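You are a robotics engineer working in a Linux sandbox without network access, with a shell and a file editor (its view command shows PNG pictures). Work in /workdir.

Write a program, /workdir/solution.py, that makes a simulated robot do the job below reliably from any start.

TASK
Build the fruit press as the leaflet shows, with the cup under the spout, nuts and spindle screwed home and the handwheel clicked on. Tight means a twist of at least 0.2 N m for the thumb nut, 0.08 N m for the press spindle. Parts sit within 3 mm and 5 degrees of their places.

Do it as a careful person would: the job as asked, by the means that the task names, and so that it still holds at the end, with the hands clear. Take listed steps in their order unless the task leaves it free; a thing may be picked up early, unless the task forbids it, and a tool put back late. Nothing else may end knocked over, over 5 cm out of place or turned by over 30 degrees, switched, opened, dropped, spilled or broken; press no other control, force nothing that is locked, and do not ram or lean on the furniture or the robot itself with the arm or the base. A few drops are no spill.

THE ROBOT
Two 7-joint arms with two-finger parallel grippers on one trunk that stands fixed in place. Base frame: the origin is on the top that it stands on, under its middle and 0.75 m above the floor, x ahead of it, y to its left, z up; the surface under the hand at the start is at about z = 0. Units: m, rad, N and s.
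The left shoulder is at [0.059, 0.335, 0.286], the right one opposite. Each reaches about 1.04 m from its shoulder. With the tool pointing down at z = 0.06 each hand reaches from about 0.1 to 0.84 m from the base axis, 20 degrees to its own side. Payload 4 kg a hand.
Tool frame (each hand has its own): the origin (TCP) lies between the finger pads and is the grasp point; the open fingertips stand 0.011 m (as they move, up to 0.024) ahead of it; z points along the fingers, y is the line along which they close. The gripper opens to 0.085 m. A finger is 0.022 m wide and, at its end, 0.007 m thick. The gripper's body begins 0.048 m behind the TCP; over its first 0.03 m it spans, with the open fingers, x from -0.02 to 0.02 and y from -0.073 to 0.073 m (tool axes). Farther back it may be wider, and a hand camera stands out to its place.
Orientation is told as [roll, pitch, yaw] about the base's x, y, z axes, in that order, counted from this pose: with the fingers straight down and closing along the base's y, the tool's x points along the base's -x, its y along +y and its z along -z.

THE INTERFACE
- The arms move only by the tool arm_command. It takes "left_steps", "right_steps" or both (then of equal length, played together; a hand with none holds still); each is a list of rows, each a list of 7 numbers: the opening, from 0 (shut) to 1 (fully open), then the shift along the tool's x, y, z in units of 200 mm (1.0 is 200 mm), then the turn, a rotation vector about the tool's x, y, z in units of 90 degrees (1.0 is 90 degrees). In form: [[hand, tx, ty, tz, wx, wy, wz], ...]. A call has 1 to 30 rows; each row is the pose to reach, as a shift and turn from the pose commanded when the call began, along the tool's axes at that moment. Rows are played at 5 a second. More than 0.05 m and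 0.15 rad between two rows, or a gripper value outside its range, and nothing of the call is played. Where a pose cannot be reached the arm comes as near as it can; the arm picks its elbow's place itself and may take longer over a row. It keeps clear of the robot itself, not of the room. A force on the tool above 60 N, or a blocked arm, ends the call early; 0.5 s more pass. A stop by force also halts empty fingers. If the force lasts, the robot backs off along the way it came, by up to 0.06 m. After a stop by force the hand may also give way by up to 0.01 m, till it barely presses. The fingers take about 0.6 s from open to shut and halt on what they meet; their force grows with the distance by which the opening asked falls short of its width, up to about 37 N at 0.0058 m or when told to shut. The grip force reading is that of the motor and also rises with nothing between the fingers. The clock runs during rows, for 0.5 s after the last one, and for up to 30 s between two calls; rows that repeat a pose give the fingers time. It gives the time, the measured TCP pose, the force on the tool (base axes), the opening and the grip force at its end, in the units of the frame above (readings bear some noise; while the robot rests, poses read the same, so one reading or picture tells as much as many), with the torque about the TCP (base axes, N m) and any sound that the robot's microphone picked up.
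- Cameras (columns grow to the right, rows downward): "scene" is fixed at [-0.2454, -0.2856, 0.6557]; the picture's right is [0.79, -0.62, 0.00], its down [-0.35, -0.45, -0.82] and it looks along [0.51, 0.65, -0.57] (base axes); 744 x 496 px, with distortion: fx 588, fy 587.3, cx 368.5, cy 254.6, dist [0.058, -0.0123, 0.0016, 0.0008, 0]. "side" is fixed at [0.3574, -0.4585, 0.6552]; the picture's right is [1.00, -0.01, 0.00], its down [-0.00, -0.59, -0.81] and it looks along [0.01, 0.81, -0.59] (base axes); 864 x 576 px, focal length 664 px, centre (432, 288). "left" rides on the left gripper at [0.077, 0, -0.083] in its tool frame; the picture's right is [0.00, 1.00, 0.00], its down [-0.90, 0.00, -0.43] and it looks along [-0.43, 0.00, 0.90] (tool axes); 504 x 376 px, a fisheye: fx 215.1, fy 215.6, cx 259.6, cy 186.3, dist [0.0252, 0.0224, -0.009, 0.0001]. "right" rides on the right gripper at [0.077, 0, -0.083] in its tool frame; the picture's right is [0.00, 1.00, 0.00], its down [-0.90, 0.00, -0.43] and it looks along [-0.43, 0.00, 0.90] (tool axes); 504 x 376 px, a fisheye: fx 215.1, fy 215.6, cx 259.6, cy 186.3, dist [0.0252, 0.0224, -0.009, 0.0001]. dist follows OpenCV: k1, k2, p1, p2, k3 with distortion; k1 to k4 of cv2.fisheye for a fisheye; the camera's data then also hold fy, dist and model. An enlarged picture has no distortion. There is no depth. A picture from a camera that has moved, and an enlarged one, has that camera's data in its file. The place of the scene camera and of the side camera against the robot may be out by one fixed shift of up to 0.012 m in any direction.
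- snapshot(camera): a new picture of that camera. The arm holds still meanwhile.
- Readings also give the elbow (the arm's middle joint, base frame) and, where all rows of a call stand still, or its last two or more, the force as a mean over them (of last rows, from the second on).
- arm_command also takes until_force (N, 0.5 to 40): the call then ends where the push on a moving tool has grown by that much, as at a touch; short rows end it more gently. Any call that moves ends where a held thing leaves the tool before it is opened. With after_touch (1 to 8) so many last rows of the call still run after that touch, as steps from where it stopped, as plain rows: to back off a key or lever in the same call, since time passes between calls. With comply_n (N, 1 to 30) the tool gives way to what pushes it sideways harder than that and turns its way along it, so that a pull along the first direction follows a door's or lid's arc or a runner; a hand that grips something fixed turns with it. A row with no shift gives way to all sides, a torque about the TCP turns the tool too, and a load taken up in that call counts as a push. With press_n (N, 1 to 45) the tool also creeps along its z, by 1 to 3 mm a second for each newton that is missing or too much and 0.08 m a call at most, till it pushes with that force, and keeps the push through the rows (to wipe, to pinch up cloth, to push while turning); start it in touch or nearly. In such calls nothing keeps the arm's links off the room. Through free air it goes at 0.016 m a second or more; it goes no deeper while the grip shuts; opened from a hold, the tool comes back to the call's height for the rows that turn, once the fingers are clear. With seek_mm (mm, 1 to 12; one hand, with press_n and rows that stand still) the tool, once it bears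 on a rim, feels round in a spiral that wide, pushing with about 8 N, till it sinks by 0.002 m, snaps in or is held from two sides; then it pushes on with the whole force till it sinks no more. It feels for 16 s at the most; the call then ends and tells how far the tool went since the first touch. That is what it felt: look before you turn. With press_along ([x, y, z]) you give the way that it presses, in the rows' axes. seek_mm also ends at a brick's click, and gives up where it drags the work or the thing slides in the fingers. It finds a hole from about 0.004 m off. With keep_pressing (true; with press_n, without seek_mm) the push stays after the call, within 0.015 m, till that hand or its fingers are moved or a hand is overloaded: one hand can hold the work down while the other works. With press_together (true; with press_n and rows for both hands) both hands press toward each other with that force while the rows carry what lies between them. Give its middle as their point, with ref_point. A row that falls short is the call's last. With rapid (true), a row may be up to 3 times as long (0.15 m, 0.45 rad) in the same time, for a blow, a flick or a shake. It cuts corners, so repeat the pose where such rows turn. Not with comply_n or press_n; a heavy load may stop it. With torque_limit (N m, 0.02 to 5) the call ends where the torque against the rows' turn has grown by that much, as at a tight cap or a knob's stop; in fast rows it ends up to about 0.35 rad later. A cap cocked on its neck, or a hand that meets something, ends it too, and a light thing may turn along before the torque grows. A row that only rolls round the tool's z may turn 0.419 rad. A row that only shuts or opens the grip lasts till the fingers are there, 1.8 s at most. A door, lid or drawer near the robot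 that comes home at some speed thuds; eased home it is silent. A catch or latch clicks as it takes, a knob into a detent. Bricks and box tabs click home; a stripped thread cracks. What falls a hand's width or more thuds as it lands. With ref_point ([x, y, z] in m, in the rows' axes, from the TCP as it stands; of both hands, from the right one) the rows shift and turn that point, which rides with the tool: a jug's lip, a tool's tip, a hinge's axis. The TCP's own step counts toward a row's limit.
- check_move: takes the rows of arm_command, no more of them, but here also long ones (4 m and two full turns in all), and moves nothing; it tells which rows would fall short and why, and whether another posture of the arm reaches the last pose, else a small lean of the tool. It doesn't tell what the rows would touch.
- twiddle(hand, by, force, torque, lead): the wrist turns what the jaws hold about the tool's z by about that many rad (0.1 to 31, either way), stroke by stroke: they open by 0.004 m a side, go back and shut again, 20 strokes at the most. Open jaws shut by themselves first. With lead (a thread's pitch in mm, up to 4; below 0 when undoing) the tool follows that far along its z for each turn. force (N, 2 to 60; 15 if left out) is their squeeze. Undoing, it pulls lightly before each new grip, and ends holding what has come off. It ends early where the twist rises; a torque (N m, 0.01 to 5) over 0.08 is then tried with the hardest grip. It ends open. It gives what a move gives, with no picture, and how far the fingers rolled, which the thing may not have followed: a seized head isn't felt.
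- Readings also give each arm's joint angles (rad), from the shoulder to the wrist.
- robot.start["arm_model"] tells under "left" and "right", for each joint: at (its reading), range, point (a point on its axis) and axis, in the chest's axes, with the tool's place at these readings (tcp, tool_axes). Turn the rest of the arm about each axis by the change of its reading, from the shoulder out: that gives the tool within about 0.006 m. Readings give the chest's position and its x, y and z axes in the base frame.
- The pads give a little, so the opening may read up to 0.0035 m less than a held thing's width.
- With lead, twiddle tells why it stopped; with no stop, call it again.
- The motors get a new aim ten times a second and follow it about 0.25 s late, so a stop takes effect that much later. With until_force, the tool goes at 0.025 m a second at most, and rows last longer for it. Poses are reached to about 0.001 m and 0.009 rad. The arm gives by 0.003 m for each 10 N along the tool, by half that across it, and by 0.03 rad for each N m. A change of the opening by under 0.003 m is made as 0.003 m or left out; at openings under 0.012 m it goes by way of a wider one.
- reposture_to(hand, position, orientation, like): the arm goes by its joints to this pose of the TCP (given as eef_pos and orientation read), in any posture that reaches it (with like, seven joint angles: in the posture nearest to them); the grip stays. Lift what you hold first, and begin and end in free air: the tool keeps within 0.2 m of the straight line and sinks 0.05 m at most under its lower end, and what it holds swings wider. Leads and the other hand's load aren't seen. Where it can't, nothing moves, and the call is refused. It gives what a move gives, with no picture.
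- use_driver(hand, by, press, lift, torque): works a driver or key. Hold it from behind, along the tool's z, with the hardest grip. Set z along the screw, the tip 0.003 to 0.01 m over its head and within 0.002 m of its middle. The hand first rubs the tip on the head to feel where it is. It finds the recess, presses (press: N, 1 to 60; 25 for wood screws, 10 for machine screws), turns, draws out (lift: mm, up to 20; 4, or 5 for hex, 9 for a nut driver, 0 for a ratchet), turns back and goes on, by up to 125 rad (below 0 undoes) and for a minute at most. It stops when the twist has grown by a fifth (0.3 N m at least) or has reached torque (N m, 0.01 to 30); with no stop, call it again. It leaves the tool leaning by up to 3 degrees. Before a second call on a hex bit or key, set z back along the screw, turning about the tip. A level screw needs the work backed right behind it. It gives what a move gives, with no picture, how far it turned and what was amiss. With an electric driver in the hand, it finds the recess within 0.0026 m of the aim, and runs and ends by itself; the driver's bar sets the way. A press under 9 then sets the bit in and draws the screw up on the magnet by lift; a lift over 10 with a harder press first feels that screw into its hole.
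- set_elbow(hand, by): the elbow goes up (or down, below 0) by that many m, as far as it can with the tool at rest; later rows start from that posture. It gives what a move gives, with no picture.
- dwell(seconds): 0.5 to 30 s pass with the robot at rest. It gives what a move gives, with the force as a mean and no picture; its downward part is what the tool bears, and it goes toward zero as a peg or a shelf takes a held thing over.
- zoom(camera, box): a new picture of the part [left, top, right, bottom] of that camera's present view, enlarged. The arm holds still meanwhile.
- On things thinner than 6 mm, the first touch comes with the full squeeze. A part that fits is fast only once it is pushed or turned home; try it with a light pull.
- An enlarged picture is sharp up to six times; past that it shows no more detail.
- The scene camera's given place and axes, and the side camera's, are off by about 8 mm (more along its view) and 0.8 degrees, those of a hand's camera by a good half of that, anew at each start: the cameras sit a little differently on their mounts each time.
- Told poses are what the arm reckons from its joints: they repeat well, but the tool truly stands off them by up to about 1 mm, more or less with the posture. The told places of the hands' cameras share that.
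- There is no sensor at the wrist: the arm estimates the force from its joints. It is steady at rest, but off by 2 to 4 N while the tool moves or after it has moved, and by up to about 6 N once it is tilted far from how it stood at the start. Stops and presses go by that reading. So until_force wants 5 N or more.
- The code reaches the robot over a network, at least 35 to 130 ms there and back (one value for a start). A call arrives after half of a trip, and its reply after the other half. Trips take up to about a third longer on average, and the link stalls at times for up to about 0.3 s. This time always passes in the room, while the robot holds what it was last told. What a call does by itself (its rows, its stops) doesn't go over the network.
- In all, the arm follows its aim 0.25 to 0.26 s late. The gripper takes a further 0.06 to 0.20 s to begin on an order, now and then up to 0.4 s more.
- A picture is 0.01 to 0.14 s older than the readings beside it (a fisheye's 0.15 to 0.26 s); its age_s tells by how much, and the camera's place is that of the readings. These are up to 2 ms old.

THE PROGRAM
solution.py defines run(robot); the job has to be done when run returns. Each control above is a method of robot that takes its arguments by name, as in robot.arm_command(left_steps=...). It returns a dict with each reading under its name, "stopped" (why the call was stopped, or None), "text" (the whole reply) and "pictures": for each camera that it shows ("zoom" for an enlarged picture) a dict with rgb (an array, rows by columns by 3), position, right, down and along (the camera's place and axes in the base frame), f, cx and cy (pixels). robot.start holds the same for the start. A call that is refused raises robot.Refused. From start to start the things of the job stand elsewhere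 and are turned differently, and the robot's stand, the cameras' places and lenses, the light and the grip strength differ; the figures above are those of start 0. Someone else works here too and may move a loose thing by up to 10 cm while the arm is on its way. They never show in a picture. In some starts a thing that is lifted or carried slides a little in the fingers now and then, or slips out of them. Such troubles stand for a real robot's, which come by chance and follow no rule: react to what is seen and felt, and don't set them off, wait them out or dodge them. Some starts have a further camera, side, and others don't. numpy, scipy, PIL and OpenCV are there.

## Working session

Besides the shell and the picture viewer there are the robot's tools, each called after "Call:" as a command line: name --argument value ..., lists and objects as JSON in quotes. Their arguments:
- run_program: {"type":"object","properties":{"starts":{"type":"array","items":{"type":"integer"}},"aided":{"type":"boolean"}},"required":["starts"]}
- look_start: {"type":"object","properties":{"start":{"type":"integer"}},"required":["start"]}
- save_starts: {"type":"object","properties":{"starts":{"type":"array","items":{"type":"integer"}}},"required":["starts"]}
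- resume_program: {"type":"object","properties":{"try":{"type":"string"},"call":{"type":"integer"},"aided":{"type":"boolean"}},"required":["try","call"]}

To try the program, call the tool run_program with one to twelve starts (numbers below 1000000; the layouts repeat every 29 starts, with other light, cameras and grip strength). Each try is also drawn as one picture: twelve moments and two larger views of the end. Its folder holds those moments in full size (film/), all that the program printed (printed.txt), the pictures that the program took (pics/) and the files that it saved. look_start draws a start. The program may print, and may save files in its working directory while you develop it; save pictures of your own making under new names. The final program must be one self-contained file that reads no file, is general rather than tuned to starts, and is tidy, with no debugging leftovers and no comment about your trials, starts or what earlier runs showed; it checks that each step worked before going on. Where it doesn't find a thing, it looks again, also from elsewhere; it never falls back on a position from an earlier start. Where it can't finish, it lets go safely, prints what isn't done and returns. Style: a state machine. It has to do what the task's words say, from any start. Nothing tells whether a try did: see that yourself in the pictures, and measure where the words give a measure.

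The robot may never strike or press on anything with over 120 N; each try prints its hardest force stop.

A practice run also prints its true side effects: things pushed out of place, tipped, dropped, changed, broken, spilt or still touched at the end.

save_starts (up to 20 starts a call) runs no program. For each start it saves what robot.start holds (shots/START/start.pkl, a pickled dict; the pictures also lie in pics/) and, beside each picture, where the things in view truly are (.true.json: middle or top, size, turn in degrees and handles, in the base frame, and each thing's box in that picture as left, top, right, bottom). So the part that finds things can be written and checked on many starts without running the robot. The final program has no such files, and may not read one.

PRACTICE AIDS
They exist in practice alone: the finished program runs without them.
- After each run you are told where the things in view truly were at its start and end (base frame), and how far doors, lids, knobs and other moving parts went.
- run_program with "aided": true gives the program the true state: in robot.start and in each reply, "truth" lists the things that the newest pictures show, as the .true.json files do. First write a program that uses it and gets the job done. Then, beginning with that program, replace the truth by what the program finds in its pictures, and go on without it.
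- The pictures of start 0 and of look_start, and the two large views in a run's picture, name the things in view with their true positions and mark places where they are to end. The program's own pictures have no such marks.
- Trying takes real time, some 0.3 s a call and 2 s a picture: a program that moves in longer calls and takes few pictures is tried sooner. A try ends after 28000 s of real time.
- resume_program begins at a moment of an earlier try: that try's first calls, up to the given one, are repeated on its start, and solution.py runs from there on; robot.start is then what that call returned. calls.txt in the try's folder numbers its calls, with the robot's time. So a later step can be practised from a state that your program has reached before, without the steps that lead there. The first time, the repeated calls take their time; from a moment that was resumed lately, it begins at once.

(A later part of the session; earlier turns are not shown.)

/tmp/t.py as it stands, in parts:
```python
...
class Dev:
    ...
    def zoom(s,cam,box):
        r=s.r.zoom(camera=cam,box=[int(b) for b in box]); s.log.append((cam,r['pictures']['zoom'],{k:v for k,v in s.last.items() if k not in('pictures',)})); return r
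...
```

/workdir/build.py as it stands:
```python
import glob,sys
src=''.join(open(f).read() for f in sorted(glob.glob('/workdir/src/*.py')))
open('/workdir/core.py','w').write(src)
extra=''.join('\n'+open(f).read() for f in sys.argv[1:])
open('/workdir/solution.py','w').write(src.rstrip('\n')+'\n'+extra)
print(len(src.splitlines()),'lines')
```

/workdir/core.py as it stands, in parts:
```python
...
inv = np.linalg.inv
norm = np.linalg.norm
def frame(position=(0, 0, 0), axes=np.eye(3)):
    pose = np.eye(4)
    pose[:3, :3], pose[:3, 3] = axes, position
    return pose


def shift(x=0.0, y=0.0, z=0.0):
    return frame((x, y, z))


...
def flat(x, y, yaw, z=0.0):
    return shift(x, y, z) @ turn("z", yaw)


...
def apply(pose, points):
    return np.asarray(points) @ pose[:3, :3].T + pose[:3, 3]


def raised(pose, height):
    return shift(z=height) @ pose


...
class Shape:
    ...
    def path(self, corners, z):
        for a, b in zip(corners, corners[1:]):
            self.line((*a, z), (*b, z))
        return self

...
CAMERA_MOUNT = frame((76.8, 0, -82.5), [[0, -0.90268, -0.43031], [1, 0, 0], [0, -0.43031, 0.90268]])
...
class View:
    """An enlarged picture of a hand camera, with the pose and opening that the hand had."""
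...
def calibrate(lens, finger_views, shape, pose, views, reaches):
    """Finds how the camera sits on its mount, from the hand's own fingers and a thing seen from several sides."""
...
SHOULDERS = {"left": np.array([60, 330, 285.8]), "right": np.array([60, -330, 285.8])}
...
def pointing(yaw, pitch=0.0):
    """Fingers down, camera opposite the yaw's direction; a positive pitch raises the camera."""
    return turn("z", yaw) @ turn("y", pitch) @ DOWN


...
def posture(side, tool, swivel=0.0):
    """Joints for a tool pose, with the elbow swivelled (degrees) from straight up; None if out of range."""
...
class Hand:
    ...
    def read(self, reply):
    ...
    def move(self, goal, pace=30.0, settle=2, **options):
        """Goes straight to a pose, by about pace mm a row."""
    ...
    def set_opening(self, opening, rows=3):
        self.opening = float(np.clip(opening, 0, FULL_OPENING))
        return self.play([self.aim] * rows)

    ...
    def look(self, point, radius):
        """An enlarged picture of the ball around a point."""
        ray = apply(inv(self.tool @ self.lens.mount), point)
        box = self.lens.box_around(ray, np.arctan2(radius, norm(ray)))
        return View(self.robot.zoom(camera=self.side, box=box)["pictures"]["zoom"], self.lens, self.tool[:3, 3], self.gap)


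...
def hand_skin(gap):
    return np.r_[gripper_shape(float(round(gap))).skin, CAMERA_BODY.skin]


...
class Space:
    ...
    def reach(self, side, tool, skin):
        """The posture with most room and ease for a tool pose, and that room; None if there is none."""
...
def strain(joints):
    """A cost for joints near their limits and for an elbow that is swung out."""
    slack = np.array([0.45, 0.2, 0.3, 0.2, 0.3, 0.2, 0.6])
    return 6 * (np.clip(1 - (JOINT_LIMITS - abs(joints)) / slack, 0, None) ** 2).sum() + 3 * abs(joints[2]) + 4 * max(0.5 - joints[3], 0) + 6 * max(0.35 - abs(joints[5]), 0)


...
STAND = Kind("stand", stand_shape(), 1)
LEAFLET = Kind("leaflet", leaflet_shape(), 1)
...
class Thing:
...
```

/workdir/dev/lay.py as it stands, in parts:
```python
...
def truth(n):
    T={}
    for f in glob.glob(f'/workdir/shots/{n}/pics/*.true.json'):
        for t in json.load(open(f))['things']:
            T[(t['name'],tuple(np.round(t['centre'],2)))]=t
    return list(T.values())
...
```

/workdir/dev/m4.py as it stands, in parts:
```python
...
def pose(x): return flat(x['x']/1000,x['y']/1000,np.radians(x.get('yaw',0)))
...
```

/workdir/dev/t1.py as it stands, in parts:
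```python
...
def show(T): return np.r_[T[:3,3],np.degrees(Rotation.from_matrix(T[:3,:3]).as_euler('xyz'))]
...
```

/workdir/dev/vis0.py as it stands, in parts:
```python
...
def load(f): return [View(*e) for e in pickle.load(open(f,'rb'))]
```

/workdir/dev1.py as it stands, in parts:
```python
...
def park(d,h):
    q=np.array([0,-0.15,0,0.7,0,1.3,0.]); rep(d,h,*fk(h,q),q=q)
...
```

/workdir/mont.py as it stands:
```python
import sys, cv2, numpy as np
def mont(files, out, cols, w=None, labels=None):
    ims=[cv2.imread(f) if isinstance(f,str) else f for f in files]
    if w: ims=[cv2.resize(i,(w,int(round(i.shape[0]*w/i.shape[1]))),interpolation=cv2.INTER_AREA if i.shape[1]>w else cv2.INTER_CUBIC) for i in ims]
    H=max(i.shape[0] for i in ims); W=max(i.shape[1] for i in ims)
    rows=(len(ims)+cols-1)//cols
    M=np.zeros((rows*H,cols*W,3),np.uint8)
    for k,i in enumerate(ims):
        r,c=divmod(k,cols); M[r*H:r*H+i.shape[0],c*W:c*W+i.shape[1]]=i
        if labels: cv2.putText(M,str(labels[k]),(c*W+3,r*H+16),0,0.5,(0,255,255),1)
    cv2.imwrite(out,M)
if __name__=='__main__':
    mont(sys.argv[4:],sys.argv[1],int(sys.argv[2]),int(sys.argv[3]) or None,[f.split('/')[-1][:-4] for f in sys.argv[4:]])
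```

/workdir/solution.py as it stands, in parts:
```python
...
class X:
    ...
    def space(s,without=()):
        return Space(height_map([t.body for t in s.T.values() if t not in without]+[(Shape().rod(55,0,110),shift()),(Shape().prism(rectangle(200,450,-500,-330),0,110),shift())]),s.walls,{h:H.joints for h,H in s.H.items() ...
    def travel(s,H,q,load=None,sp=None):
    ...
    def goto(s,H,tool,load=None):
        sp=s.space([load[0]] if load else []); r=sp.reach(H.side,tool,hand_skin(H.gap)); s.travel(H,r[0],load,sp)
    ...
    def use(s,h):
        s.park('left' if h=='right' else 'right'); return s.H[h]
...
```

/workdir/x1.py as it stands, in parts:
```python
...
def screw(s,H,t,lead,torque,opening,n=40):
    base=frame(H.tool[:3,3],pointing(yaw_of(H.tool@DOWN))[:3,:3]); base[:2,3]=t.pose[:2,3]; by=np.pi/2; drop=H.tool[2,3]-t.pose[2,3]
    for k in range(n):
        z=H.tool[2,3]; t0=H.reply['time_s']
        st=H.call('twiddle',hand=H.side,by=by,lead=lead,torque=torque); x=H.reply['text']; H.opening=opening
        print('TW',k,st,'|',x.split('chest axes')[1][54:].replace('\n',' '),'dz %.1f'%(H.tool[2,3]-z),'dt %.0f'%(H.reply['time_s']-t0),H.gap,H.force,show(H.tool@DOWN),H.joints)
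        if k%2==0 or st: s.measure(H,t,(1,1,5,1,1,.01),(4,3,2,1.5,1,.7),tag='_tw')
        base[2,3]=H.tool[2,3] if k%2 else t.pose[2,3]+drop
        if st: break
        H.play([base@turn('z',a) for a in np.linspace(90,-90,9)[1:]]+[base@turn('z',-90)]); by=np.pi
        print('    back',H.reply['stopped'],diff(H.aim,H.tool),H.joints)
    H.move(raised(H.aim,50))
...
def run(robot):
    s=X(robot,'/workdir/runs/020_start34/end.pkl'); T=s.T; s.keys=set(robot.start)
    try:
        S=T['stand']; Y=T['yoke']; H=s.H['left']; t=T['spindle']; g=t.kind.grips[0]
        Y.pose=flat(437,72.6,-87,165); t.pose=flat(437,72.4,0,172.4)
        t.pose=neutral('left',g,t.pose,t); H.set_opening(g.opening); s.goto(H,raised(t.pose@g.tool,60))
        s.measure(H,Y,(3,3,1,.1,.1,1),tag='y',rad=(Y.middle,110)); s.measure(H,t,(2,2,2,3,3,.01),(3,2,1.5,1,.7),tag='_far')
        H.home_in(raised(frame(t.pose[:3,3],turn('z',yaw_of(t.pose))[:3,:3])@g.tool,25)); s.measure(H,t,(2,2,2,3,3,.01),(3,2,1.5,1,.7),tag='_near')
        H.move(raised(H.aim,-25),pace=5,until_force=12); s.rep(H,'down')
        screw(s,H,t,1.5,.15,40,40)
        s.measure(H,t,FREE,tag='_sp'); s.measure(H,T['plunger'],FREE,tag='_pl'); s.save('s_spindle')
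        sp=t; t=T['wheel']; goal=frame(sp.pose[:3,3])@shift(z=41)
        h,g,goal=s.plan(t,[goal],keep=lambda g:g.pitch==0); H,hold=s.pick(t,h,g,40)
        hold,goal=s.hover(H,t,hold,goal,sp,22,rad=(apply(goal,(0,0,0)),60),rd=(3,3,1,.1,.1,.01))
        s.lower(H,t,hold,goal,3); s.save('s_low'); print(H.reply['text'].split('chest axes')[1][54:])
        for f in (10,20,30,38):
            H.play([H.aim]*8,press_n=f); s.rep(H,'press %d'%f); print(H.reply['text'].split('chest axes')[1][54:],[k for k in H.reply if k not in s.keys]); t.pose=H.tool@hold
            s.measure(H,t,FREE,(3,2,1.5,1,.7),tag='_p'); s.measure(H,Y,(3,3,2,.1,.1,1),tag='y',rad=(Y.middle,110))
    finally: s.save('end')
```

```bash
cd /workdir && tail -2 runs/021_start34/calls.txt && python3 - <<'EOF'
s=open('x1.py').read()
s=s.replace("np.linspace(90,-90,9)[1:]]","np.linspace(90,-90,9)]")
s=s.replace("screw(s,H,t,1.5,.15,40,40)","screw(s,H,t,3,.15,40,40)")
open('x1.py','w').write(s)
EOF
python3 build.py x0.py x1.py
```

```text
596 1279.2 s twiddle
597 1279.3 s zoom
839 lines
```

Call:
resume_program --try "020_start34" --call 576 --aided true

```text
start 34: the program ran to its end; ended at 1439 s after 87 calls; force stops 0; side effects: fp yoke is still touched; fp wheel is still touched; picture: runs/022_start34/film.png
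truly, at the start (base frame, m): press stand middle [0.407, 0.072, 0.101], turned -87.0 degrees; juice cup middle [0.194, 0.294, 0.02], turned -131.0 degrees; juice pan middle [0.447, 0.364, 0.012], turned 140.0 degrees; oak stave middle [0.262, -0.158, 0.047], turned -95.0 degrees; oak stave middle [0.256, -0.23, 0.047], turned -95.0 degrees; oak stave middle [0.302, -0.162, 0.047], turned -95.0 degrees; oak stave middle [0.296, -0.233, 0.047], turned -95.0 degrees; oak stave middle [0.342, -0.165, 0.047], turned -95.0 degrees; oak stave middle [0.336, -0.237, 0.047], turned -95.0 degrees; basket hoop middle [0.158, 0.15, 0.008], turned -81.0 degrees; press plunger middle [0.447, -0.131, 0.039], turned -91.0 degrees; press yoke middle [0.154, -0.106, 0.01], turned -109.0 degrees; thumb nut middle [0.164, 0.04, 0.008], turned -141.0 degrees; thumb nut middle [0.269, 0.036, 0.008], turned 114.0 degrees; press spindle middle [0.493, -0.244, 0.014], turned -35.0 degrees; handwheel middle [0.56, -0.362, 0.009], turned 116.0 degrees
truly, at the end (base frame, m): press stand middle [0.407, 0.072, 0.101], turned -87.0 degrees; juice cup middle [0.342, 0.07, 0.033], turned -69.0 degrees; juice pan middle [0.426, 0.073, 0.072], turned -86.0 degrees; oak stave middle [0.441, 0.035, 0.099], turned 4.0 degrees; oak stave middle [0.402, 0.092, 0.099], turned 63.0 degrees; oak stave middle [0.435, 0.114, 0.099], turned -176.0 degrees; oak stave middle [0.474, 0.056, 0.099], turned -117.0 degrees; oak stave middle [0.406, 0.052, 0.099], turned -56.0 degrees; oak stave middle [0.472, 0.096, 0.099], turned -57.0 degrees; basket hoop middle [0.438, 0.074, 0.129], turned 33.0 degrees; press plunger middle [0.439, 0.074, 0.115], turned 153.0 degrees; press yoke middle [0.437, 0.073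, 0.176], turned 93.0 degrees; thumb nut middle [0.433, 0.156, 0.19], turned -54.0 degrees; thumb nut middle [0.442, -0.009, 0.19], turned 3.0 degrees; press spindle middle [0.437, 0.073, 0.187], turned 96.0 degrees; handwheel middle [0.437, 0.073, 0.211], turned 65.0 degrees
d [-1.26 -0.27  0.04  0.   -0.    0.  ] -> [437.44  72.53 158.88   0.28  -0.34 150.  ] sc 0.78
  measure spindle _ref2 d [ 0.  0.  0. -0.  0.  0.] -> [437.44  72.53 158.88   0.28  -0.34 150.  ] sc 0.00
  measure handwheel _hov d [-0.16 -0.09  0.16 -0.04  0.16  0.  ] -> [437.63  71.9  222.     0.39   0.15  -0.32] sc 0.68
   aligned [ 0.98 -0.04 -0.18 -0.12  0.15  0.25]
   lower stop stopped in row 10 (right hand): the force on the tool changed by as mu F [0.4 0.2 2.3] gap 56.1 aim-err [-0.  0.  0.  0. -0. -0.] z 226.3 {} | 
   at [-0.36  0.06  3.82 -0.12  0.26  0.25]
SAVED s_low t 1428.7
stopped in row 10 (right hand): the force on the tool changed by as much as was asked; the commanded pose now lies on the row's line, as far along as the tool got
   press 10 stop  F [-0.9 -1.2  9.4] gap 56.1 aim-err [0. 0. 0. 0. 0. 0.] z 226.1 {} | 
 1.0]] ['left_mean force', 'right_mean force', "right joints allow a turn about the tool's z of"]
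  measure handwheel _p d [ 0.03  0.07 -0.09  0.11  0.22  0.  ] -> [437.16  72.94 203.41   0.16   0.37   0.31] sc 0.69
  measure yoke y d [ 0.47  0.93  0.3  -0.01 -0.    0.09] -> [437.76  72.51 164.87  -0.01  -0.   -86.79] sc 0.91
   press 20 stop  F [-3.3 -4.  20. ] gap 56.1 aim-err [ 0.  0.  0.  0. -0. -0.] z 225.9 {} | 
0.0001, 1.0]] ['left_mean force', 'right_mean force', "right joints allow a turn about the tool's z of"]
  measure handwheel _p d [ 0.01  0.05 -0.05  0.05  0.31 -0.  ] -> [437.2   73.06 203.25   0.22   0.29   0.2 ] sc 0.68
  measure yoke y d [-0.06  0.13  0.04 -0.01 -0.    0.02] -> [437.88  72.58 164.91  -0.01  -0.   -86.77] sc 0.91
   press 30 stop  F [-5.1 -5.8 27.2] gap 55.6 aim-err [ 0.  0. -0. -0.  0.  0.] z 221.8 {} | 
0.0001, 1.0]]
heard: snap ['left_mean force', 'right_mean force', "right joints allow a turn about the tool's z of", 'heard']
  measure handwheel _p d [ 0.28  0.08  1.87 -0.12  0.28  0.  ] -> [437.86  72.59 201.07   0.05   0.03   0.37] sc 0.66
  measure yoke y d [ 0.2  -0.03 -0.08 -0.01 -0.   -0.02] -> [437.86  72.38 164.83  -0.02  -0.   -86.79] sc 0.87
   press 38 stop  F [-2.  -6.7 32.4] gap 54.4 aim-err [ 0. -0.  0.  0.  0.  0.] z 202.7 {} | 
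0.0001, 1.0]] ['left_mean force', 'right_mean force', "right joints allow a turn about the tool's z of"]
  measure handwheel _p d [ 0.16 -0.26  0.37  0.34  0.31 -0.  ] -> [440.51  72.6  180.47   0.62  -0.11   0.49] sc 0.28
  measure yoke y d [-0.32 -0.1   0.19 -0.01 -0.    0.04] -> [437.74  72.7  165.01  -0.03  -0.   -86.75] sc 0.89
SAVED end t 1438.8
```

```bash
cd /workdir && grep -v -e travel -e "back None" runs/022_start34/printed.txt | cut -c1-260 
```

```text
  measure yoke y d [-0.34 -0.18 -0.43 -0.    0.    0.12] -> [436.81  72.93 164.57  -0.     0.   -86.88] sc 0.96
  measure spindle _far d [ 0.58 -0.06 -0.52  0.18 -0.18  0.  ] -> [436.53  72.74 171.88   0.18  -0.18 150.  ] sc 0.84
  measure spindle _near d [ 0.18 -0.26 -0.62 -0.09  0.07  0.  ] -> [436.5   73.06 171.26   0.1   -0.11 150.  ] sc 0.90
   down stop  F [-0.8  0.3  2.7] gap 43.7 aim-err [-0.08 -0.49  0.37  0.06  0.    0.23] z 223.1 {} | 
TW 0 None | fingers rolled: 1.571 strokes: 2 dz -0.5 dt 7 41.6 [-2.5  0.9  1.4] [437.1   73.1  222.6    0.11   0.11  60.1 ] [ 0.28  0.47 -0.46  1.58  0.22  1.14  1.29]
  measure spindle _tw d [-0.27 -0.15 -0.7   0.04 -0.14 -0.  ] -> [436.81  73.05 170.55   0.14  -0.26 150.  ] sc 0.95
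TW 1 None | fingers rolled: 3.142 strokes: 2 dz -1.2 dt 9 41.6 [-0.5  0.6  1.1] [436.8   72.5  220.8    0.11   0.    60.22] [ 0.64  0.43  0.07  1.6  -0.03  1.12  1.52]
TW 2 None | fingers rolled: 3.142 strokes: 2 dz -1.6 dt 9 41.6 [-0.2  0.4  1.8] [437.    72.8  219.8   -0.11   0.11  59.59] [ 0.67  0.43  0.11  1.61 -0.05  1.11  1.55]
  measure spindle _tw d [-0.15 -0.09 -3.05 -0.05 -0.04  0.  ] -> [436.98  73.05 167.5    0.09  -0.29 150.  ] sc 0.93
TW 3 None | fingers rolled: 3.142 strokes: 2 dz -1.2 dt 9 41.6 [-0.8  0.6  1.5] [437.1   73.   217.8    0.     0.    60.22] [ 0.66  0.43  0.1   1.61 -0.05  1.11  1.54]
TW 4 None | fingers rolled: 3.142 strokes: 2 dz -1.3 dt 9 41.6 [-2.8  0.9  1.1] [436.4  72.5 216.    0.    0.   59.7] [ 0.69  0.43  0.14  1.61 -0.07  1.1   1.56]
  measure spindle _tw d [ 0.25 -0.1  -2.98 -0.06  0.18 -0.  ] -> [436.79  73.27 164.52   0.03  -0.12 150.  ] sc 0.96
TW 5 None | fingers rolled: 3.142 strokes: 2 dz -1.3 dt 9 41.6 [-0.9  0.8  2. ] [436.9   72.9  215.1    0.     0.    59.99] [ 0.66  0.43  0.1   1.61 -0.04  1.1   1.54]
TW 6 None | fingers rolled: 3.142 strokes: 2 dz -1.0 dt 9 41.6 [-2.   0.7  1.3] [437.5   73.3  213.8   -0.     0.11  59.87] [ 0.69  0.43  0.14  1.62 -0.07  1.1   1.56]
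  measure spindle _tw d [-0.29 -0.06 -2.97 -0.08 -0.12 -0.  ] -> [437.07  73.18 161.55  -0.05  -0.23 150.  ] sc 0.96
TW 7 None | fingers rolled: 3.142 strokes: 2 dz -1.8 dt 9 41.6 [-0.2  1.9  0.3] [437.3   73.3  211.7   -0.11  -0.23  59.99] [ 0.66  0.43  0.09  1.62 -0.04  1.09  1.54]
TW 8 the twist at the wrist rose to the torque asked for | fingers rolled: 1.257 strokes: 3 stopped: the twist at the wrist rose to the torque asked for dz -0.4 dt 15 41.6 [-1.3  0.2  1.1] [436.9   72.7  211.1    0.11  -0.17 141.81] [ 1.29  0.64  1.15  1.64 -0
  measure spindle _tw d [ 0.26  0.33 -1.98 -0.15  0.11  0.  ] -> [436.67  73.03 159.58  -0.2   -0.12 150.  ] sc 0.95
  measure spindle _sp d [ 0.34  0.32 -0.72  0.47 -0.22  0.  ] -> [436.21  72.93 158.85   0.28  -0.34 150.  ] sc 0.96
  measure plunger _pl d [ 0.02  2.77 -0.48  0.21  1.08 -0.  ] -> [ 440.74   72.76   74.17    0.19    1.27 -116.19] sc 0.74
SAVED s_spindle t 1364.1
plan handwheel right cost 0.0 pitch 0 w 54 room 26.0 28.0 0.6s
  measure handwheel _far d [ 0.24 -0.33  0.05  0.   -0.   -0.  ] -> [ 560.4  -362.06    0.05    0.     -0.     45.  ] sc 0.62
  measure handwheel _near d [-0.24  0.23 -0.04  0.    0.   -0.  ] -> [ 560.07 -362.07    0.01    0.      0.     45.  ] sc 0.65
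   down stop  F [ 1.   0.9 -0.1] gap 72.5 aim-err [-0.05 -0.61 -0.2  -0.05  0.05  0.02] z 22.9 {} | 
   shut stop  F [1.1 0.8 0.1] gap 56.1 aim-err [-0.05 -0.61 -0.2  -0.05  0.05  0.02] z 22.9 {} | 
   lift stop  F [0.1 0.8 0.5] gap 56.1 aim-err [ 0.16 -0.4  -0.3  -0.05  0.05  0.02] z 63.0 {} | 
  measure handwheel _held d [-0.16 -0.63  0.13  0.09  0.44  0.  ] -> [ 560.09 -362.62   40.24    0.09    0.45   45.  ] sc 0.65
   in hand [-0.12  0.1   0.3   0.2   0.5  -0.03]
  measure spindle _ref d [-1.26 -0.27  0.04  0.   -0.    0.  ] -> [437.44  72.53 158.88   0.28  -0.34 150.  ] sc 0.78
  measure spindle _ref2 d [ 0.  0.  0. -0.  0.  0.] -> [437.44  72.53 158.88   0.28  -0.34 150.  ] sc 0.00
  measure handwheel _hov d [-0.16 -0.09  0.16 -0.04  0.16  0.  ] -> [437.63  71.9  222.     0.39   0.15  -0.32] sc 0.68
   aligned [ 0.98 -0.04 -0.18 -0.12  0.15  0.25]
   lower stop stopped in row 10 (right hand): the force on the tool changed by as mu F [0.4 0.2 2.3] gap 56.1 aim-err [-0.  0.  0.  0. -0. -0.] z 226.3 {} | 
   at [-0.36  0.06  3.82 -0.12  0.26  0.25]
SAVED s_low t 1428.7
stopped in row 10 (right hand): the force on the tool changed by as much as was asked; the commanded pose now lies on the row's line, as far along as the tool got
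   press 10 stop  F [-0.9 -1.2  9.4] gap 56.1 aim-err [0. 0. 0. 0. 0. 0.] z 226.1 {} | 
 1.0]] ['left_mean force', 'right_mean force', "right joints allow a turn about the tool's z of"]
  measure handwheel _p d [ 0.03  0.07 -0.09  0.11  0.22  0.  ] -> [437.16  72.94 203.41   0.16   0.37   0.31] sc 0.69
  measure yoke y d [ 0.47  0.93  0.3  -0.01 -0.    0.09] -> [437.76  72.51 164.87  -0.01  -0.   -86.79] sc 0.91
   press 20 stop  F [-3.3 -4.  20. ] gap 56.1 aim-err [ 0.  0.  0.  0. -0. -0.] z 225.9 {} | 
0.0001, 1.0]] ['left_mean force', 'right_mean force', "right joints allow a turn about the tool's z of"]
  measure handwheel _p d [ 0.01  0.05 -0.05  0.05  0.31 -0.  ] -> [437.2   73.06 203.25   0.22   0.29   0.2 ] sc 0.68
  measure yoke y d [-0.06  0.13  0.04 -0.01 -0.    0.02] -> [437.88  72.58 164.91  -0.01  -0.   -86.77] sc 0.91
   press 30 stop  F [-5.1 -5.8 27.2] gap 55.6 aim-err [ 0.  0. -0. -0.  0.  0.] z 221.8 {} | 
0.0001, 1.0]]
heard: snap ['left_mean force', 'right_mean force', "right joints allow a turn about the tool's z of", 'heard']
  measure handwheel _p d [ 0.28  0.08  1.87 -0.12  0.28  0.  ] -> [437.86  72.59 201.07   0.05   0.03   0.37] sc 0.66
  measure yoke y d [ 0.2  -0.03 -0.08 -0.01 -0.   -0.02] -> [437.86  72.38 164.83  -0.02  -0.   -86.79] sc 0.87
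   press 38 stop  F [-2.  -6.7 32.4] gap 54.4 aim-err [ 0. -0.  0.  0.  0.  0.] z 202.7 {} | 
0.0001, 1.0]] ['left_mean force', 'right_mean force', "right joints allow a turn about the tool's z of"]
  measure handwheel _p d [ 0.16 -0.26  0.37  0.34  0.31 -0.  ] -> [440.51  72.6  180.47   0.62  -0.11   0.49] sc 0.28
  measure yoke y d [-0.32 -0.1   0.19 -0.01 -0.    0.04] -> [437.74  72.7  165.01  -0.03  -0.   -86.75] sc 0.89
SAVED end t 1438.8
```

```bash
cd /workdir
cat > dev/s0.py <<'EOF'
import sys,pickle; sys.path.insert(0,'/workdir')
from core import *
np.set_printoptions(precision=2,suppress=True,linewidth=200)
for n in range(20):
    s=pickle.load(open(f'/workdir/shots/{n}/start.pkl','rb'))
    print(n,[ (np.array(s[f'{h}_eef_pos'])*1000).round() for h in SHOULDERS],[ (np.array(s[f'{h}_elbow'])*1000).round() for h in SHOULDERS],np.array(s['left_joint angles']),np.array(s['right_joint angles']))
for side,y in (('right',-300),('right',-100),('right',100),('left',100),('left',300),('left',500),('left',700)):
  for pitch,d in ((12,600),(-8,520)):
    R=pointing(180,pitch); cam=np.array([370,y,0])-d*R[:3,2]; tool=frame(cam-R[:3,:3]@CAMERA_MOUNT[:3,3],R[:3,:3])
    print(side,y,pitch,cam,posture(side,tool))
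EOF
python3 dev/s0.py
```

```text
0 [array([351., 493., 366.]), array([451.,  90., 298.])] [array([ 79., 340., 706.]), array([ 241., -144.,  617.])] [-0.23  0.04  0.3   1.63 -0.01  1.47 -2.61] [0.82 0.67 0.   0.94 0.   1.54 2.32]
1 [array([452.,  83., 342.]), array([ 498., -350.,  287.])] [array([211., 283., 676.]), array([ 224., -206.,  653.])] [ 0.34  0.39 -0.34  1.28  0.13  1.49  2.47] [ 0.69  0.5   1.16  1.55 -0.46  1.4  -2.63]
2 [array([369.,  74., 356.]), array([ 492., -230.,  273.])] [array([148., 295., 696.]), array([ 261., -435.,  641.])] [ 0.44  0.23 -0.33  1.45  0.07  1.47  2.38] [-0.44  0.58 -1.11  1.51  0.53  1.38  2.44]
3 [array([459., -25., 368.]), array([ 426., -520.,  362.])] [array([245., 202., 642.]), array([ 173., -334.,  691.])] [ 0.63  0.57 -0.21  0.9   0.11  1.68  2.35] [ 0.02  0.26  0.69  1.43 -0.17  1.51 -2.49]
4 [array([459.,  29., 368.]), array([ 457., -295.,  291.])] [array([220., 233., 663.]), array([ 236., -519.,  618.])] [ 0.57  0.46 -0.13  1.07  0.06  1.62  2.46] [-0.78  0.68 -1.51  1.61  0.68  1.5   2.37]
5 [array([359., 115., 362.]), array([ 476., -263.,  274.])] [array([119., 317., 702.]), array([ 244., -468.,  638.])] [ 0.31  0.15 -0.36  1.53  0.05  1.47  2.46] [-0.6   0.59 -1.25  1.58  0.57  1.39  2.44]
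6 [array([442., 128., 314.]), array([ 424., -177.,  305.])] [array([196., 315., 684.]), array([ 181., -362.,  688.])] [ 0.15  0.34 -0.47  1.46  0.15  1.38  2.51] [-0.2   0.31 -0.8   1.59  0.23  1.33  2.52]
7 [array([440., 132., 262.]), array([ 462., -285.,  335.])] [array([212., 319., 678.]), array([ 218., -483.,  645.])] [ 0.11  0.38 -0.52  1.59  0.2   1.22  2.48] [-0.72  0.56 -1.41  1.48  0.56  1.56  2.48]
8 [array([447., 530., 358.]), array([375., -27., 312.])] [array([202., 334., 682.]), array([ 163., -249.,  686.])] [ 0.02  0.33  0.74  1.36 -0.22  1.53 -2.45] [ 0.71  0.32 -0.08  1.46  0.02  1.36  2.35]
9 [array([452.,  82., 314.]), array([ 485., -423.,  261.])] [array([217., 284., 674.]), array([ 229., -268.,  666.])] [ 0.32  0.4  -0.37  1.36  0.14  1.41  2.45] [ 0.39  0.43  0.9   1.61 -0.35  1.27 -2.58]
10 [array([435., 149., 267.]), array([ 423., -180.,  323.])] [array([206., 338., 680.]), array([ 188., -383.,  683.])] [-0.01  0.36 -0.63  1.62  0.22  1.23  2.48] [-0.33  0.35 -1.    1.55  0.29  1.4   2.45]
11 [array([442., 608., 302.]), array([372.,  52., 289.])] [array([215., 399., 671.]), array([ 180., -188.,  663.])] [-0.38  0.41  0.39  1.38 -0.15  1.39 -2.37] [ 0.9   0.46  0.03  1.32 -0.01  1.36  2.27]
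12 [array([422., 184., 366.]), array([ 491., -233.,  270.])] [array([148., 337., 697.]), array([ 256., -431.,  645.])] [-0.01  0.22 -0.5   1.45  0.1   1.5   2.65] [-0.44  0.56 -1.07  1.52  0.5   1.35  2.46]
13 [array([420., 188., 274.]), array([ 423., -179.,  306.])] [array([171., 347., 692.]), array([ 178., -363.,  688.])] [-0.09  0.28 -0.6   1.7   0.17  1.22  2.6 ] [-0.21  0.31 -0.8   1.6   0.23  1.33  2.52]
14 [array([407., 215., 288.]), array([ 447., -109.,  273.])] [array([146., 360., 697.]), array([ 228., -317.,  672.])] [-0.27  0.23 -0.71  1.72  0.16  1.25  2.65] [ 0.12  0.42 -0.59  1.51  0.24  1.28  2.41]
15 [array([449., 306., 330.]), array([372., -59., 341.])] [array([198., 496., 647.]), array([ 151., -278.,  693.])] [-0.83  0.55 -1.46  1.54  0.55  1.54  2.51] [ 0.57  0.25 -0.19  1.46  0.05  1.44  2.38]
16 [array([434., 151., 280.]), array([ 477., -261.,  308.])] [array([190., 323., 686.]), array([ 239., -465.,  642.])] [ 0.1   0.32 -0.47  1.6   0.15  1.25  2.55] [-0.6   0.58 -1.29  1.5   0.56  1.48  2.45]
17 [array([437., 142., 312.]), array([ 458., -292.,  272.])] [array([191., 327., 686.]), array([ 247., -524.,  609.])] [ 0.07  0.32 -0.54  1.5   0.17  1.36  2.52] [-0.76  0.71 -1.51  1.65  0.71  1.47  2.33]
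18 [array([412., 551., 303.]), array([376.,   8., 318.])] [array([177., 358., 689.]), array([ 168., -222.,  678.])] [-0.18  0.28  0.51  1.57 -0.14  1.33 -2.43] [ 0.82  0.37  0.01  1.36 -0.    1.41  2.33]
19 [array([453., 514., 362.]), array([374.,  38., 298.])] [array([194., 336., 685.]), array([ 177., -200.,  668.])] [ 0.01  0.31  0.64  1.36 -0.19  1.53 -2.52] [ 0.87  0.43  0.01  1.34 -0.    1.38  2.29]
right -300 12 [ 245.25 -300.    586.89] [ 0.44 -0.52 -0.    1.62  0.09  1.85 -0.41]
right -300 -8 [ 442.37 -300.    514.94] [ 0.09  0.07 -0.    1.36 -0.01  1.85 -0.09]
right -100 12 [ 245.25 -100.    586.89] [ 1.3  -0.15 -0.    1.43  0.21  1.8  -1.25]
right -100 -8 [ 442.37 -100.    514.94] [ 0.6   0.24 -0.    1.15 -0.08  1.86 -0.62]
right 100 12 [245.25 100.   586.89] [ 1.43  0.34 -0.    0.87  0.22  1.89 -1.35]
right 100 -8 [442.37 100.   514.94] None
left 100 12 [245.25 100.   586.89] [ 1.3  -0.15  0.    1.43  0.21  1.8  -1.25]
left 100 -8 [442.37 100.   514.94] [ 0.6   0.24  0.    1.15 -0.08  1.86 -0.62]
left 300 12 [245.25 300.   586.89] [ 0.44 -0.52  0.    1.62  0.09  1.85 -0.41]
left 300 -8 [442.37 300.   514.94] [ 0.09  0.07  0.    1.36 -0.01  1.85 -0.09]
left 500 12 [245.25 500.   586.89] [-1.22 -0.28  0.    1.52 -0.2   1.82  1.16]
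left 500 -8 [442.37 500.   514.94] [-0.47  0.16  0.    1.25  0.07  1.85  0.48]
left 700 12 [245.25 700.   586.89] [-1.4   0.18  0.    1.09 -0.21  1.83  1.34]
left 700 -8 [442.37 700.   514.94] [-0.83  0.5   0.    0.76  0.11  1.97  0.87]
```

```bash
cd /workdir && df -h /workdir | tail -1 && du -sh runs && cat dev/lay.py && cat > x1.py <<'EOF'
sys.path.insert(0,'/workdir/dev')
import json,glob
def start_truth(robot):
    for n in range(20):
        s=pickle.load(open(f'/workdir/shots/{n}/start.pkl','rb'))
        if s['left_eef_pos']==robot.start['left_eef_pos'] and s['right_eef_pos']==robot.start['right_eef_pos']: return n
    return min(range(20),key=lambda n:norm(np.array(pickle.load(open(f'/workdir/shots/{n}/start.pkl','rb'))['left_joint angles'])-robot.start['left_joint angles']))
PARK={'left':np.array([.15,0,0,.6,0,1.3,0]),'right':np.array([0,0,0,.6,0,1.3,0])}
def pack(v,side): return dict(side=side,tool=v.tool,gap=v.gap,focal=v.focal,middle=v.middle,png=cv2.imencode('.png',v.rgb)[1])
def run(robot):
    s=X(robot); n=start_truth(robot); from lay import truth
    st=[t for t in truth(n) if 'stand' in t['name']][0]; yaw=st['yaw']-90
    S=Thing(STAND,flat(st['middle'][0]*1000,st['middle'][1]*1000,yaw)@shift(-30)); s.T=dict(stand=S,leaflet=Thing(LEAFLET,flat(S.pose[0,3]+95,S.pose[1,3]-30,0)))
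    s.walls=np.array([[0,1,S.pose[1,3]+430],[1,0,700]]); out=dict(n=n,survey=[],cal={},fin={},lens={h:H.lens.data for h,H in s.H.items()})
    s.park=lambda h: s.travel(s.H[h],PARK[h]) if abs(s.H[h].joints-PARK[h]).max()>.05 else None
    try:
        for h,H in s.H.items(): H.move(raised(H.aim,400-H.aim[2,3]))
        s.park('right')
        for h,y,far in (('left',100,1),('left',290,0),('left',500,1),('left',700,0),('right',-80,0),('right',-300,1)):
            if y>s.walls[0,2]-110: continue
            H=s.use(h); pitch,d=(-8,520) if far else (12,600)
            R=pointing(180,pitch); cam=np.array([370,y,0])-d*R[:3,2]; tool=frame(cam-R[:3,:3]@CAMERA_MOUNT[:3,3],R[:3,:3]); s.goto(H,tool)
            vs=[View(robot.zoom(camera=h,box=[a,b,a+120,b+120])['pictures']['zoom'],H.lens,H.tool[:3,3],H.gap) for a in (90,200,310) for b in (0,110)]
            out['survey'].append(dict(side=h,joints={k:G.joints for k,G in s.H.items()},views=[pack(v,h) for v in vs]))
        for h in ('right','left'):
            H=s.use(h); b=np.degrees(np.arctan2(*(S.pose[:3,3]-SHOULDERS[h])[1::-1])); vs=[]; fs=[]; sp=s.space()
            for yaw,dist,g in((b+60,330,85),(b+140,410,50),(b+220,330,20),(b+300,410,85)):
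                H.set_opening(g); o=[]
                for pitch in (0,12,-12,24):
                    cam=pointing(yaw,pitch)@CAMERA_MOUNT; cam[:3,3]=apply(S.pose,(15,0,60))-dist*cam[:3,2]; r=sp.reach(h,cam@inv(CAMERA_MOUNT),hand_skin(g))
                    if r: o.append((strain(r[0])+abs(pitch)/6-min(r[1],20),pitch,r))
                if not o: print('no pose',h,yaw); continue
                c,pitch,r=min(o,key=lambda e:e[0]); print(h,round(yaw),pitch,round(r[1]),r[0]); s.travel(H,r[0])
                vs.append(H.look(S.middle,150)); fs.append(H.look(apply(H.tool,(11,0,0)),g/2+22))
            out['cal'][h]=[pack(v,h) for v in vs]; out['fin'][h]=[pack(v,h) for v in fs]
            S.pose=calibrate(H.lens,[],S.kind.shape,S.pose,vs,(10,8,6,4,3)); S.pose=calibrate(H.lens,fs,S.kind.shape,S.pose,vs,(3,2,1.5,1,1,.7))
            print('calib',h,H.lens.error*[1,1,1,1e3,1e3,1e3],show(S.pose)); out['err_'+h]=H.lens.error
    finally: pickle.dump(out,open('survey.pkl','wb'))
EOF
python3 build.py x0.py x1.py; python3 -c "
import sys; sys.path.insert(0,'dev')
from lay import truth
print(truth(3))"
```

```text
/dev/vda        252G  2.2G   79G   3% /
707M	runs
import json,glob,numpy as np,cv2,sys,pickle
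sys.path.insert(0,'/workdir')
from mont import mont
def truth(n):
    T={}
    for f in glob.glob(f'/workdir/shots/{n}/pics/*.true.json'):
        for t in json.load(open(f))['things']:
            T[(t['name'],tuple(np.round(t['centre'],2)))]=t
    return list(T.values())
if __name__=='__main__':
  ims=[]
  for n in range(20):
    im=np.full((330,480,3),255,np.uint8)
    P=lambda x,y:(int(240+ (0.25-y)*330),int(290-x*330))
    for y in(.33,-.33):
        cv2.circle(im,P(.06,y),15,(0,0,0),1); cv2.circle(im,P(.06,y),int(.245*330),(200,200,200),1); cv2.circle(im,P(.06,y),int(.72*330),(200,200,200),1)
    cv2.circle(im,P(0,0),16,(0,0,0),-1)
    for t in truth(n):
        c=t['centre']; s=t['size']; a=np.radians(t['yaw'])
        if t['tilt']>45: s=[s[2],s[0]]
        R=np.array([[np.cos(a),-np.sin(a)],[np.sin(a),np.cos(a)]])
        pts=np.array([P(*(R@[i*s[0]/2,j*s[1]/2]+c[:2])) for i,j in((1,1),(1,-1),(-1,-1),(-1,1))])
        cv2.polylines(im,[pts],True,(255,0,0),1); 
        if 'stave' not in t['name']: cv2.putText(im,t['name'].split()[-1][:4],P(c[0],c[1]+.03),0,.35,(0,0,200))
    ims.append(im)
  mont(ims,'/workdir/tmp/m.png',4,None,list(range(20)))
839 lines
[{'name': 'press stand', 'centre': [0.326, -0.008, 0.101], 'size': [0.2, 0.2, 0.201], 'yaw': -90.0, 'tilt': 0, 'foot_top_z': [0.0, 0.201], 'box': [191, 12, 359, 115]}, {'name': 'juice cup', 'centre': [0.248, 0.326, 0.02], 'size': [0.042, 0.042, 0.039], 'yaw': -77.0, 'tilt': 0, 'foot_top_z': [0.0, 0.039], 'box': [404, 25, 440, 60]}, {'name': 'juice pan', 'centre': [0.365, 0.179, 0.012], 'size': [0.124, 0.149, 0.023], 'yaw': -95.0, 'tilt': 0, 'foot_top_z': [0.0, 0.023], 'box': [324, 44, 393, 124]}, {'name': 'oak stave', 'centre': [0.198, -0.253, 0.047], 'size': [0.036, 0.008, 0.07], 'yaw': -80.0, 'tilt': 0, 'foot_top_z':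 [0.012, 0.082], 'box': [114, -14, 159, 19]}, {'name': 'oak stave', 'centre': [0.21, -0.324, 0.047], 'size': [0.036, 0.008, 0.07], 'yaw': -80.0, 'tilt': 0, 'foot_top_z': [0.012, 0.082], 'box': [84, 0, 130, 35]}, {'name': 'oak stave', 'centre': [0.237, -0.246, 0.047], 'size': [0.036, 0.008, 0.07], 'yaw': -80.0, 'tilt': 0, 'foot_top_z': [0.012, 0.082], 'box': [118, 6, 161, 35]}, {'name': 'oak stave', 'centre': [0.25, -0.317, 0.047], 'size': [0.036, 0.008, 0.07], 'yaw': -80.0, 'tilt': 0, 'foot_top_z': [0.012, 0.082], 'box': [89, 20, 131, 50]}, {'name': 'oak stave', 'centre': [0.276, -0.239, 0.047], 'size': [0.036, 0.008, 0.07], 'yaw': -80.0, 'tilt': 0, 'foot_top_z': [0.012, 0.082], 'box': [123, 27, 163, 52]}, {'name': 'oak stave', 'centre': [0.289, -0.31, 0.047], 'size': [0.036, 0.008, 0.07], 'yaw': -80.0, 'tilt': 0, 'foot_top_z': [0.012, 0.082], 'box': [94, 40, 133, 65]}, {'name': 'basket hoop', 'centre': [0.038, 0.121, 0.008], 'size': [0.097, 0.112, 0.016], 'yaw': -95.0, 'tilt': 0, 'foot_top_z': [0.0, 0.016], 'box': [303, -68, 367, -32]}, {'name': 'press plunger', 'centre': [0.083, -0.183, 0.039], 'size': [0.068, 0.068, 0.078], 'yaw': 32.0, 'tilt': 0, 'foot_top_z': [0.0, 0.078], 'box': [149, -67, 205, -23]}, {'name': 'press yoke', 'centre': [0.185, -0.048, 0.01], 'size': [0.198, 0.03, 0.02], 'yaw': -89.0, 'tilt': 0, 'foot_top_z': [0.0, 0.02], 'box': [193, -17, 302, 4]}, {'name': 'thumb nut', 'centre': [0.112, -0.002, 0.008], 'size': [0.028, 0.027, 0.016], 'yaw': 72.0, 'tilt': 0, 'foot_top_z': [0.0, 0.016], 'box': [264, -48, 281, -34]}, {'name': 'thumb nut', 'centre': [0.1, -0.066, 0.008], 'size': [0.028, 0.027, 0.016], 'yaw': 36.0, 'tilt': 0, 'foot_top_z': [0.0, 0.016], 'box': [229, -53, 247, -38]}, {'name': 'press spindle', 'centre': [0.379, -0.359, 0.014], 'size': [0.028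, 0.028, 0.054], 'yaw': -6.0, 'tilt': 90, 'foot_top_z': [0.0, 0.028], 'box': [100, 85, 116, 113]}, {'name': 'handwheel', 'centre': [0.451, -0.254, 0.009], 'size': [0.054, 0.054, 0.018], 'yaw': -5.0, 'tilt': 0, 'foot_top_z': [0.0, 0.018], 'box': [140, 111, 167, 140]}]
```

```bash
cd /workdir && sed -i "s/st\['middle'\]/st['centre']/g" x1.py && python3 build.py x0.py x1.py
```

```text
839 lines
```

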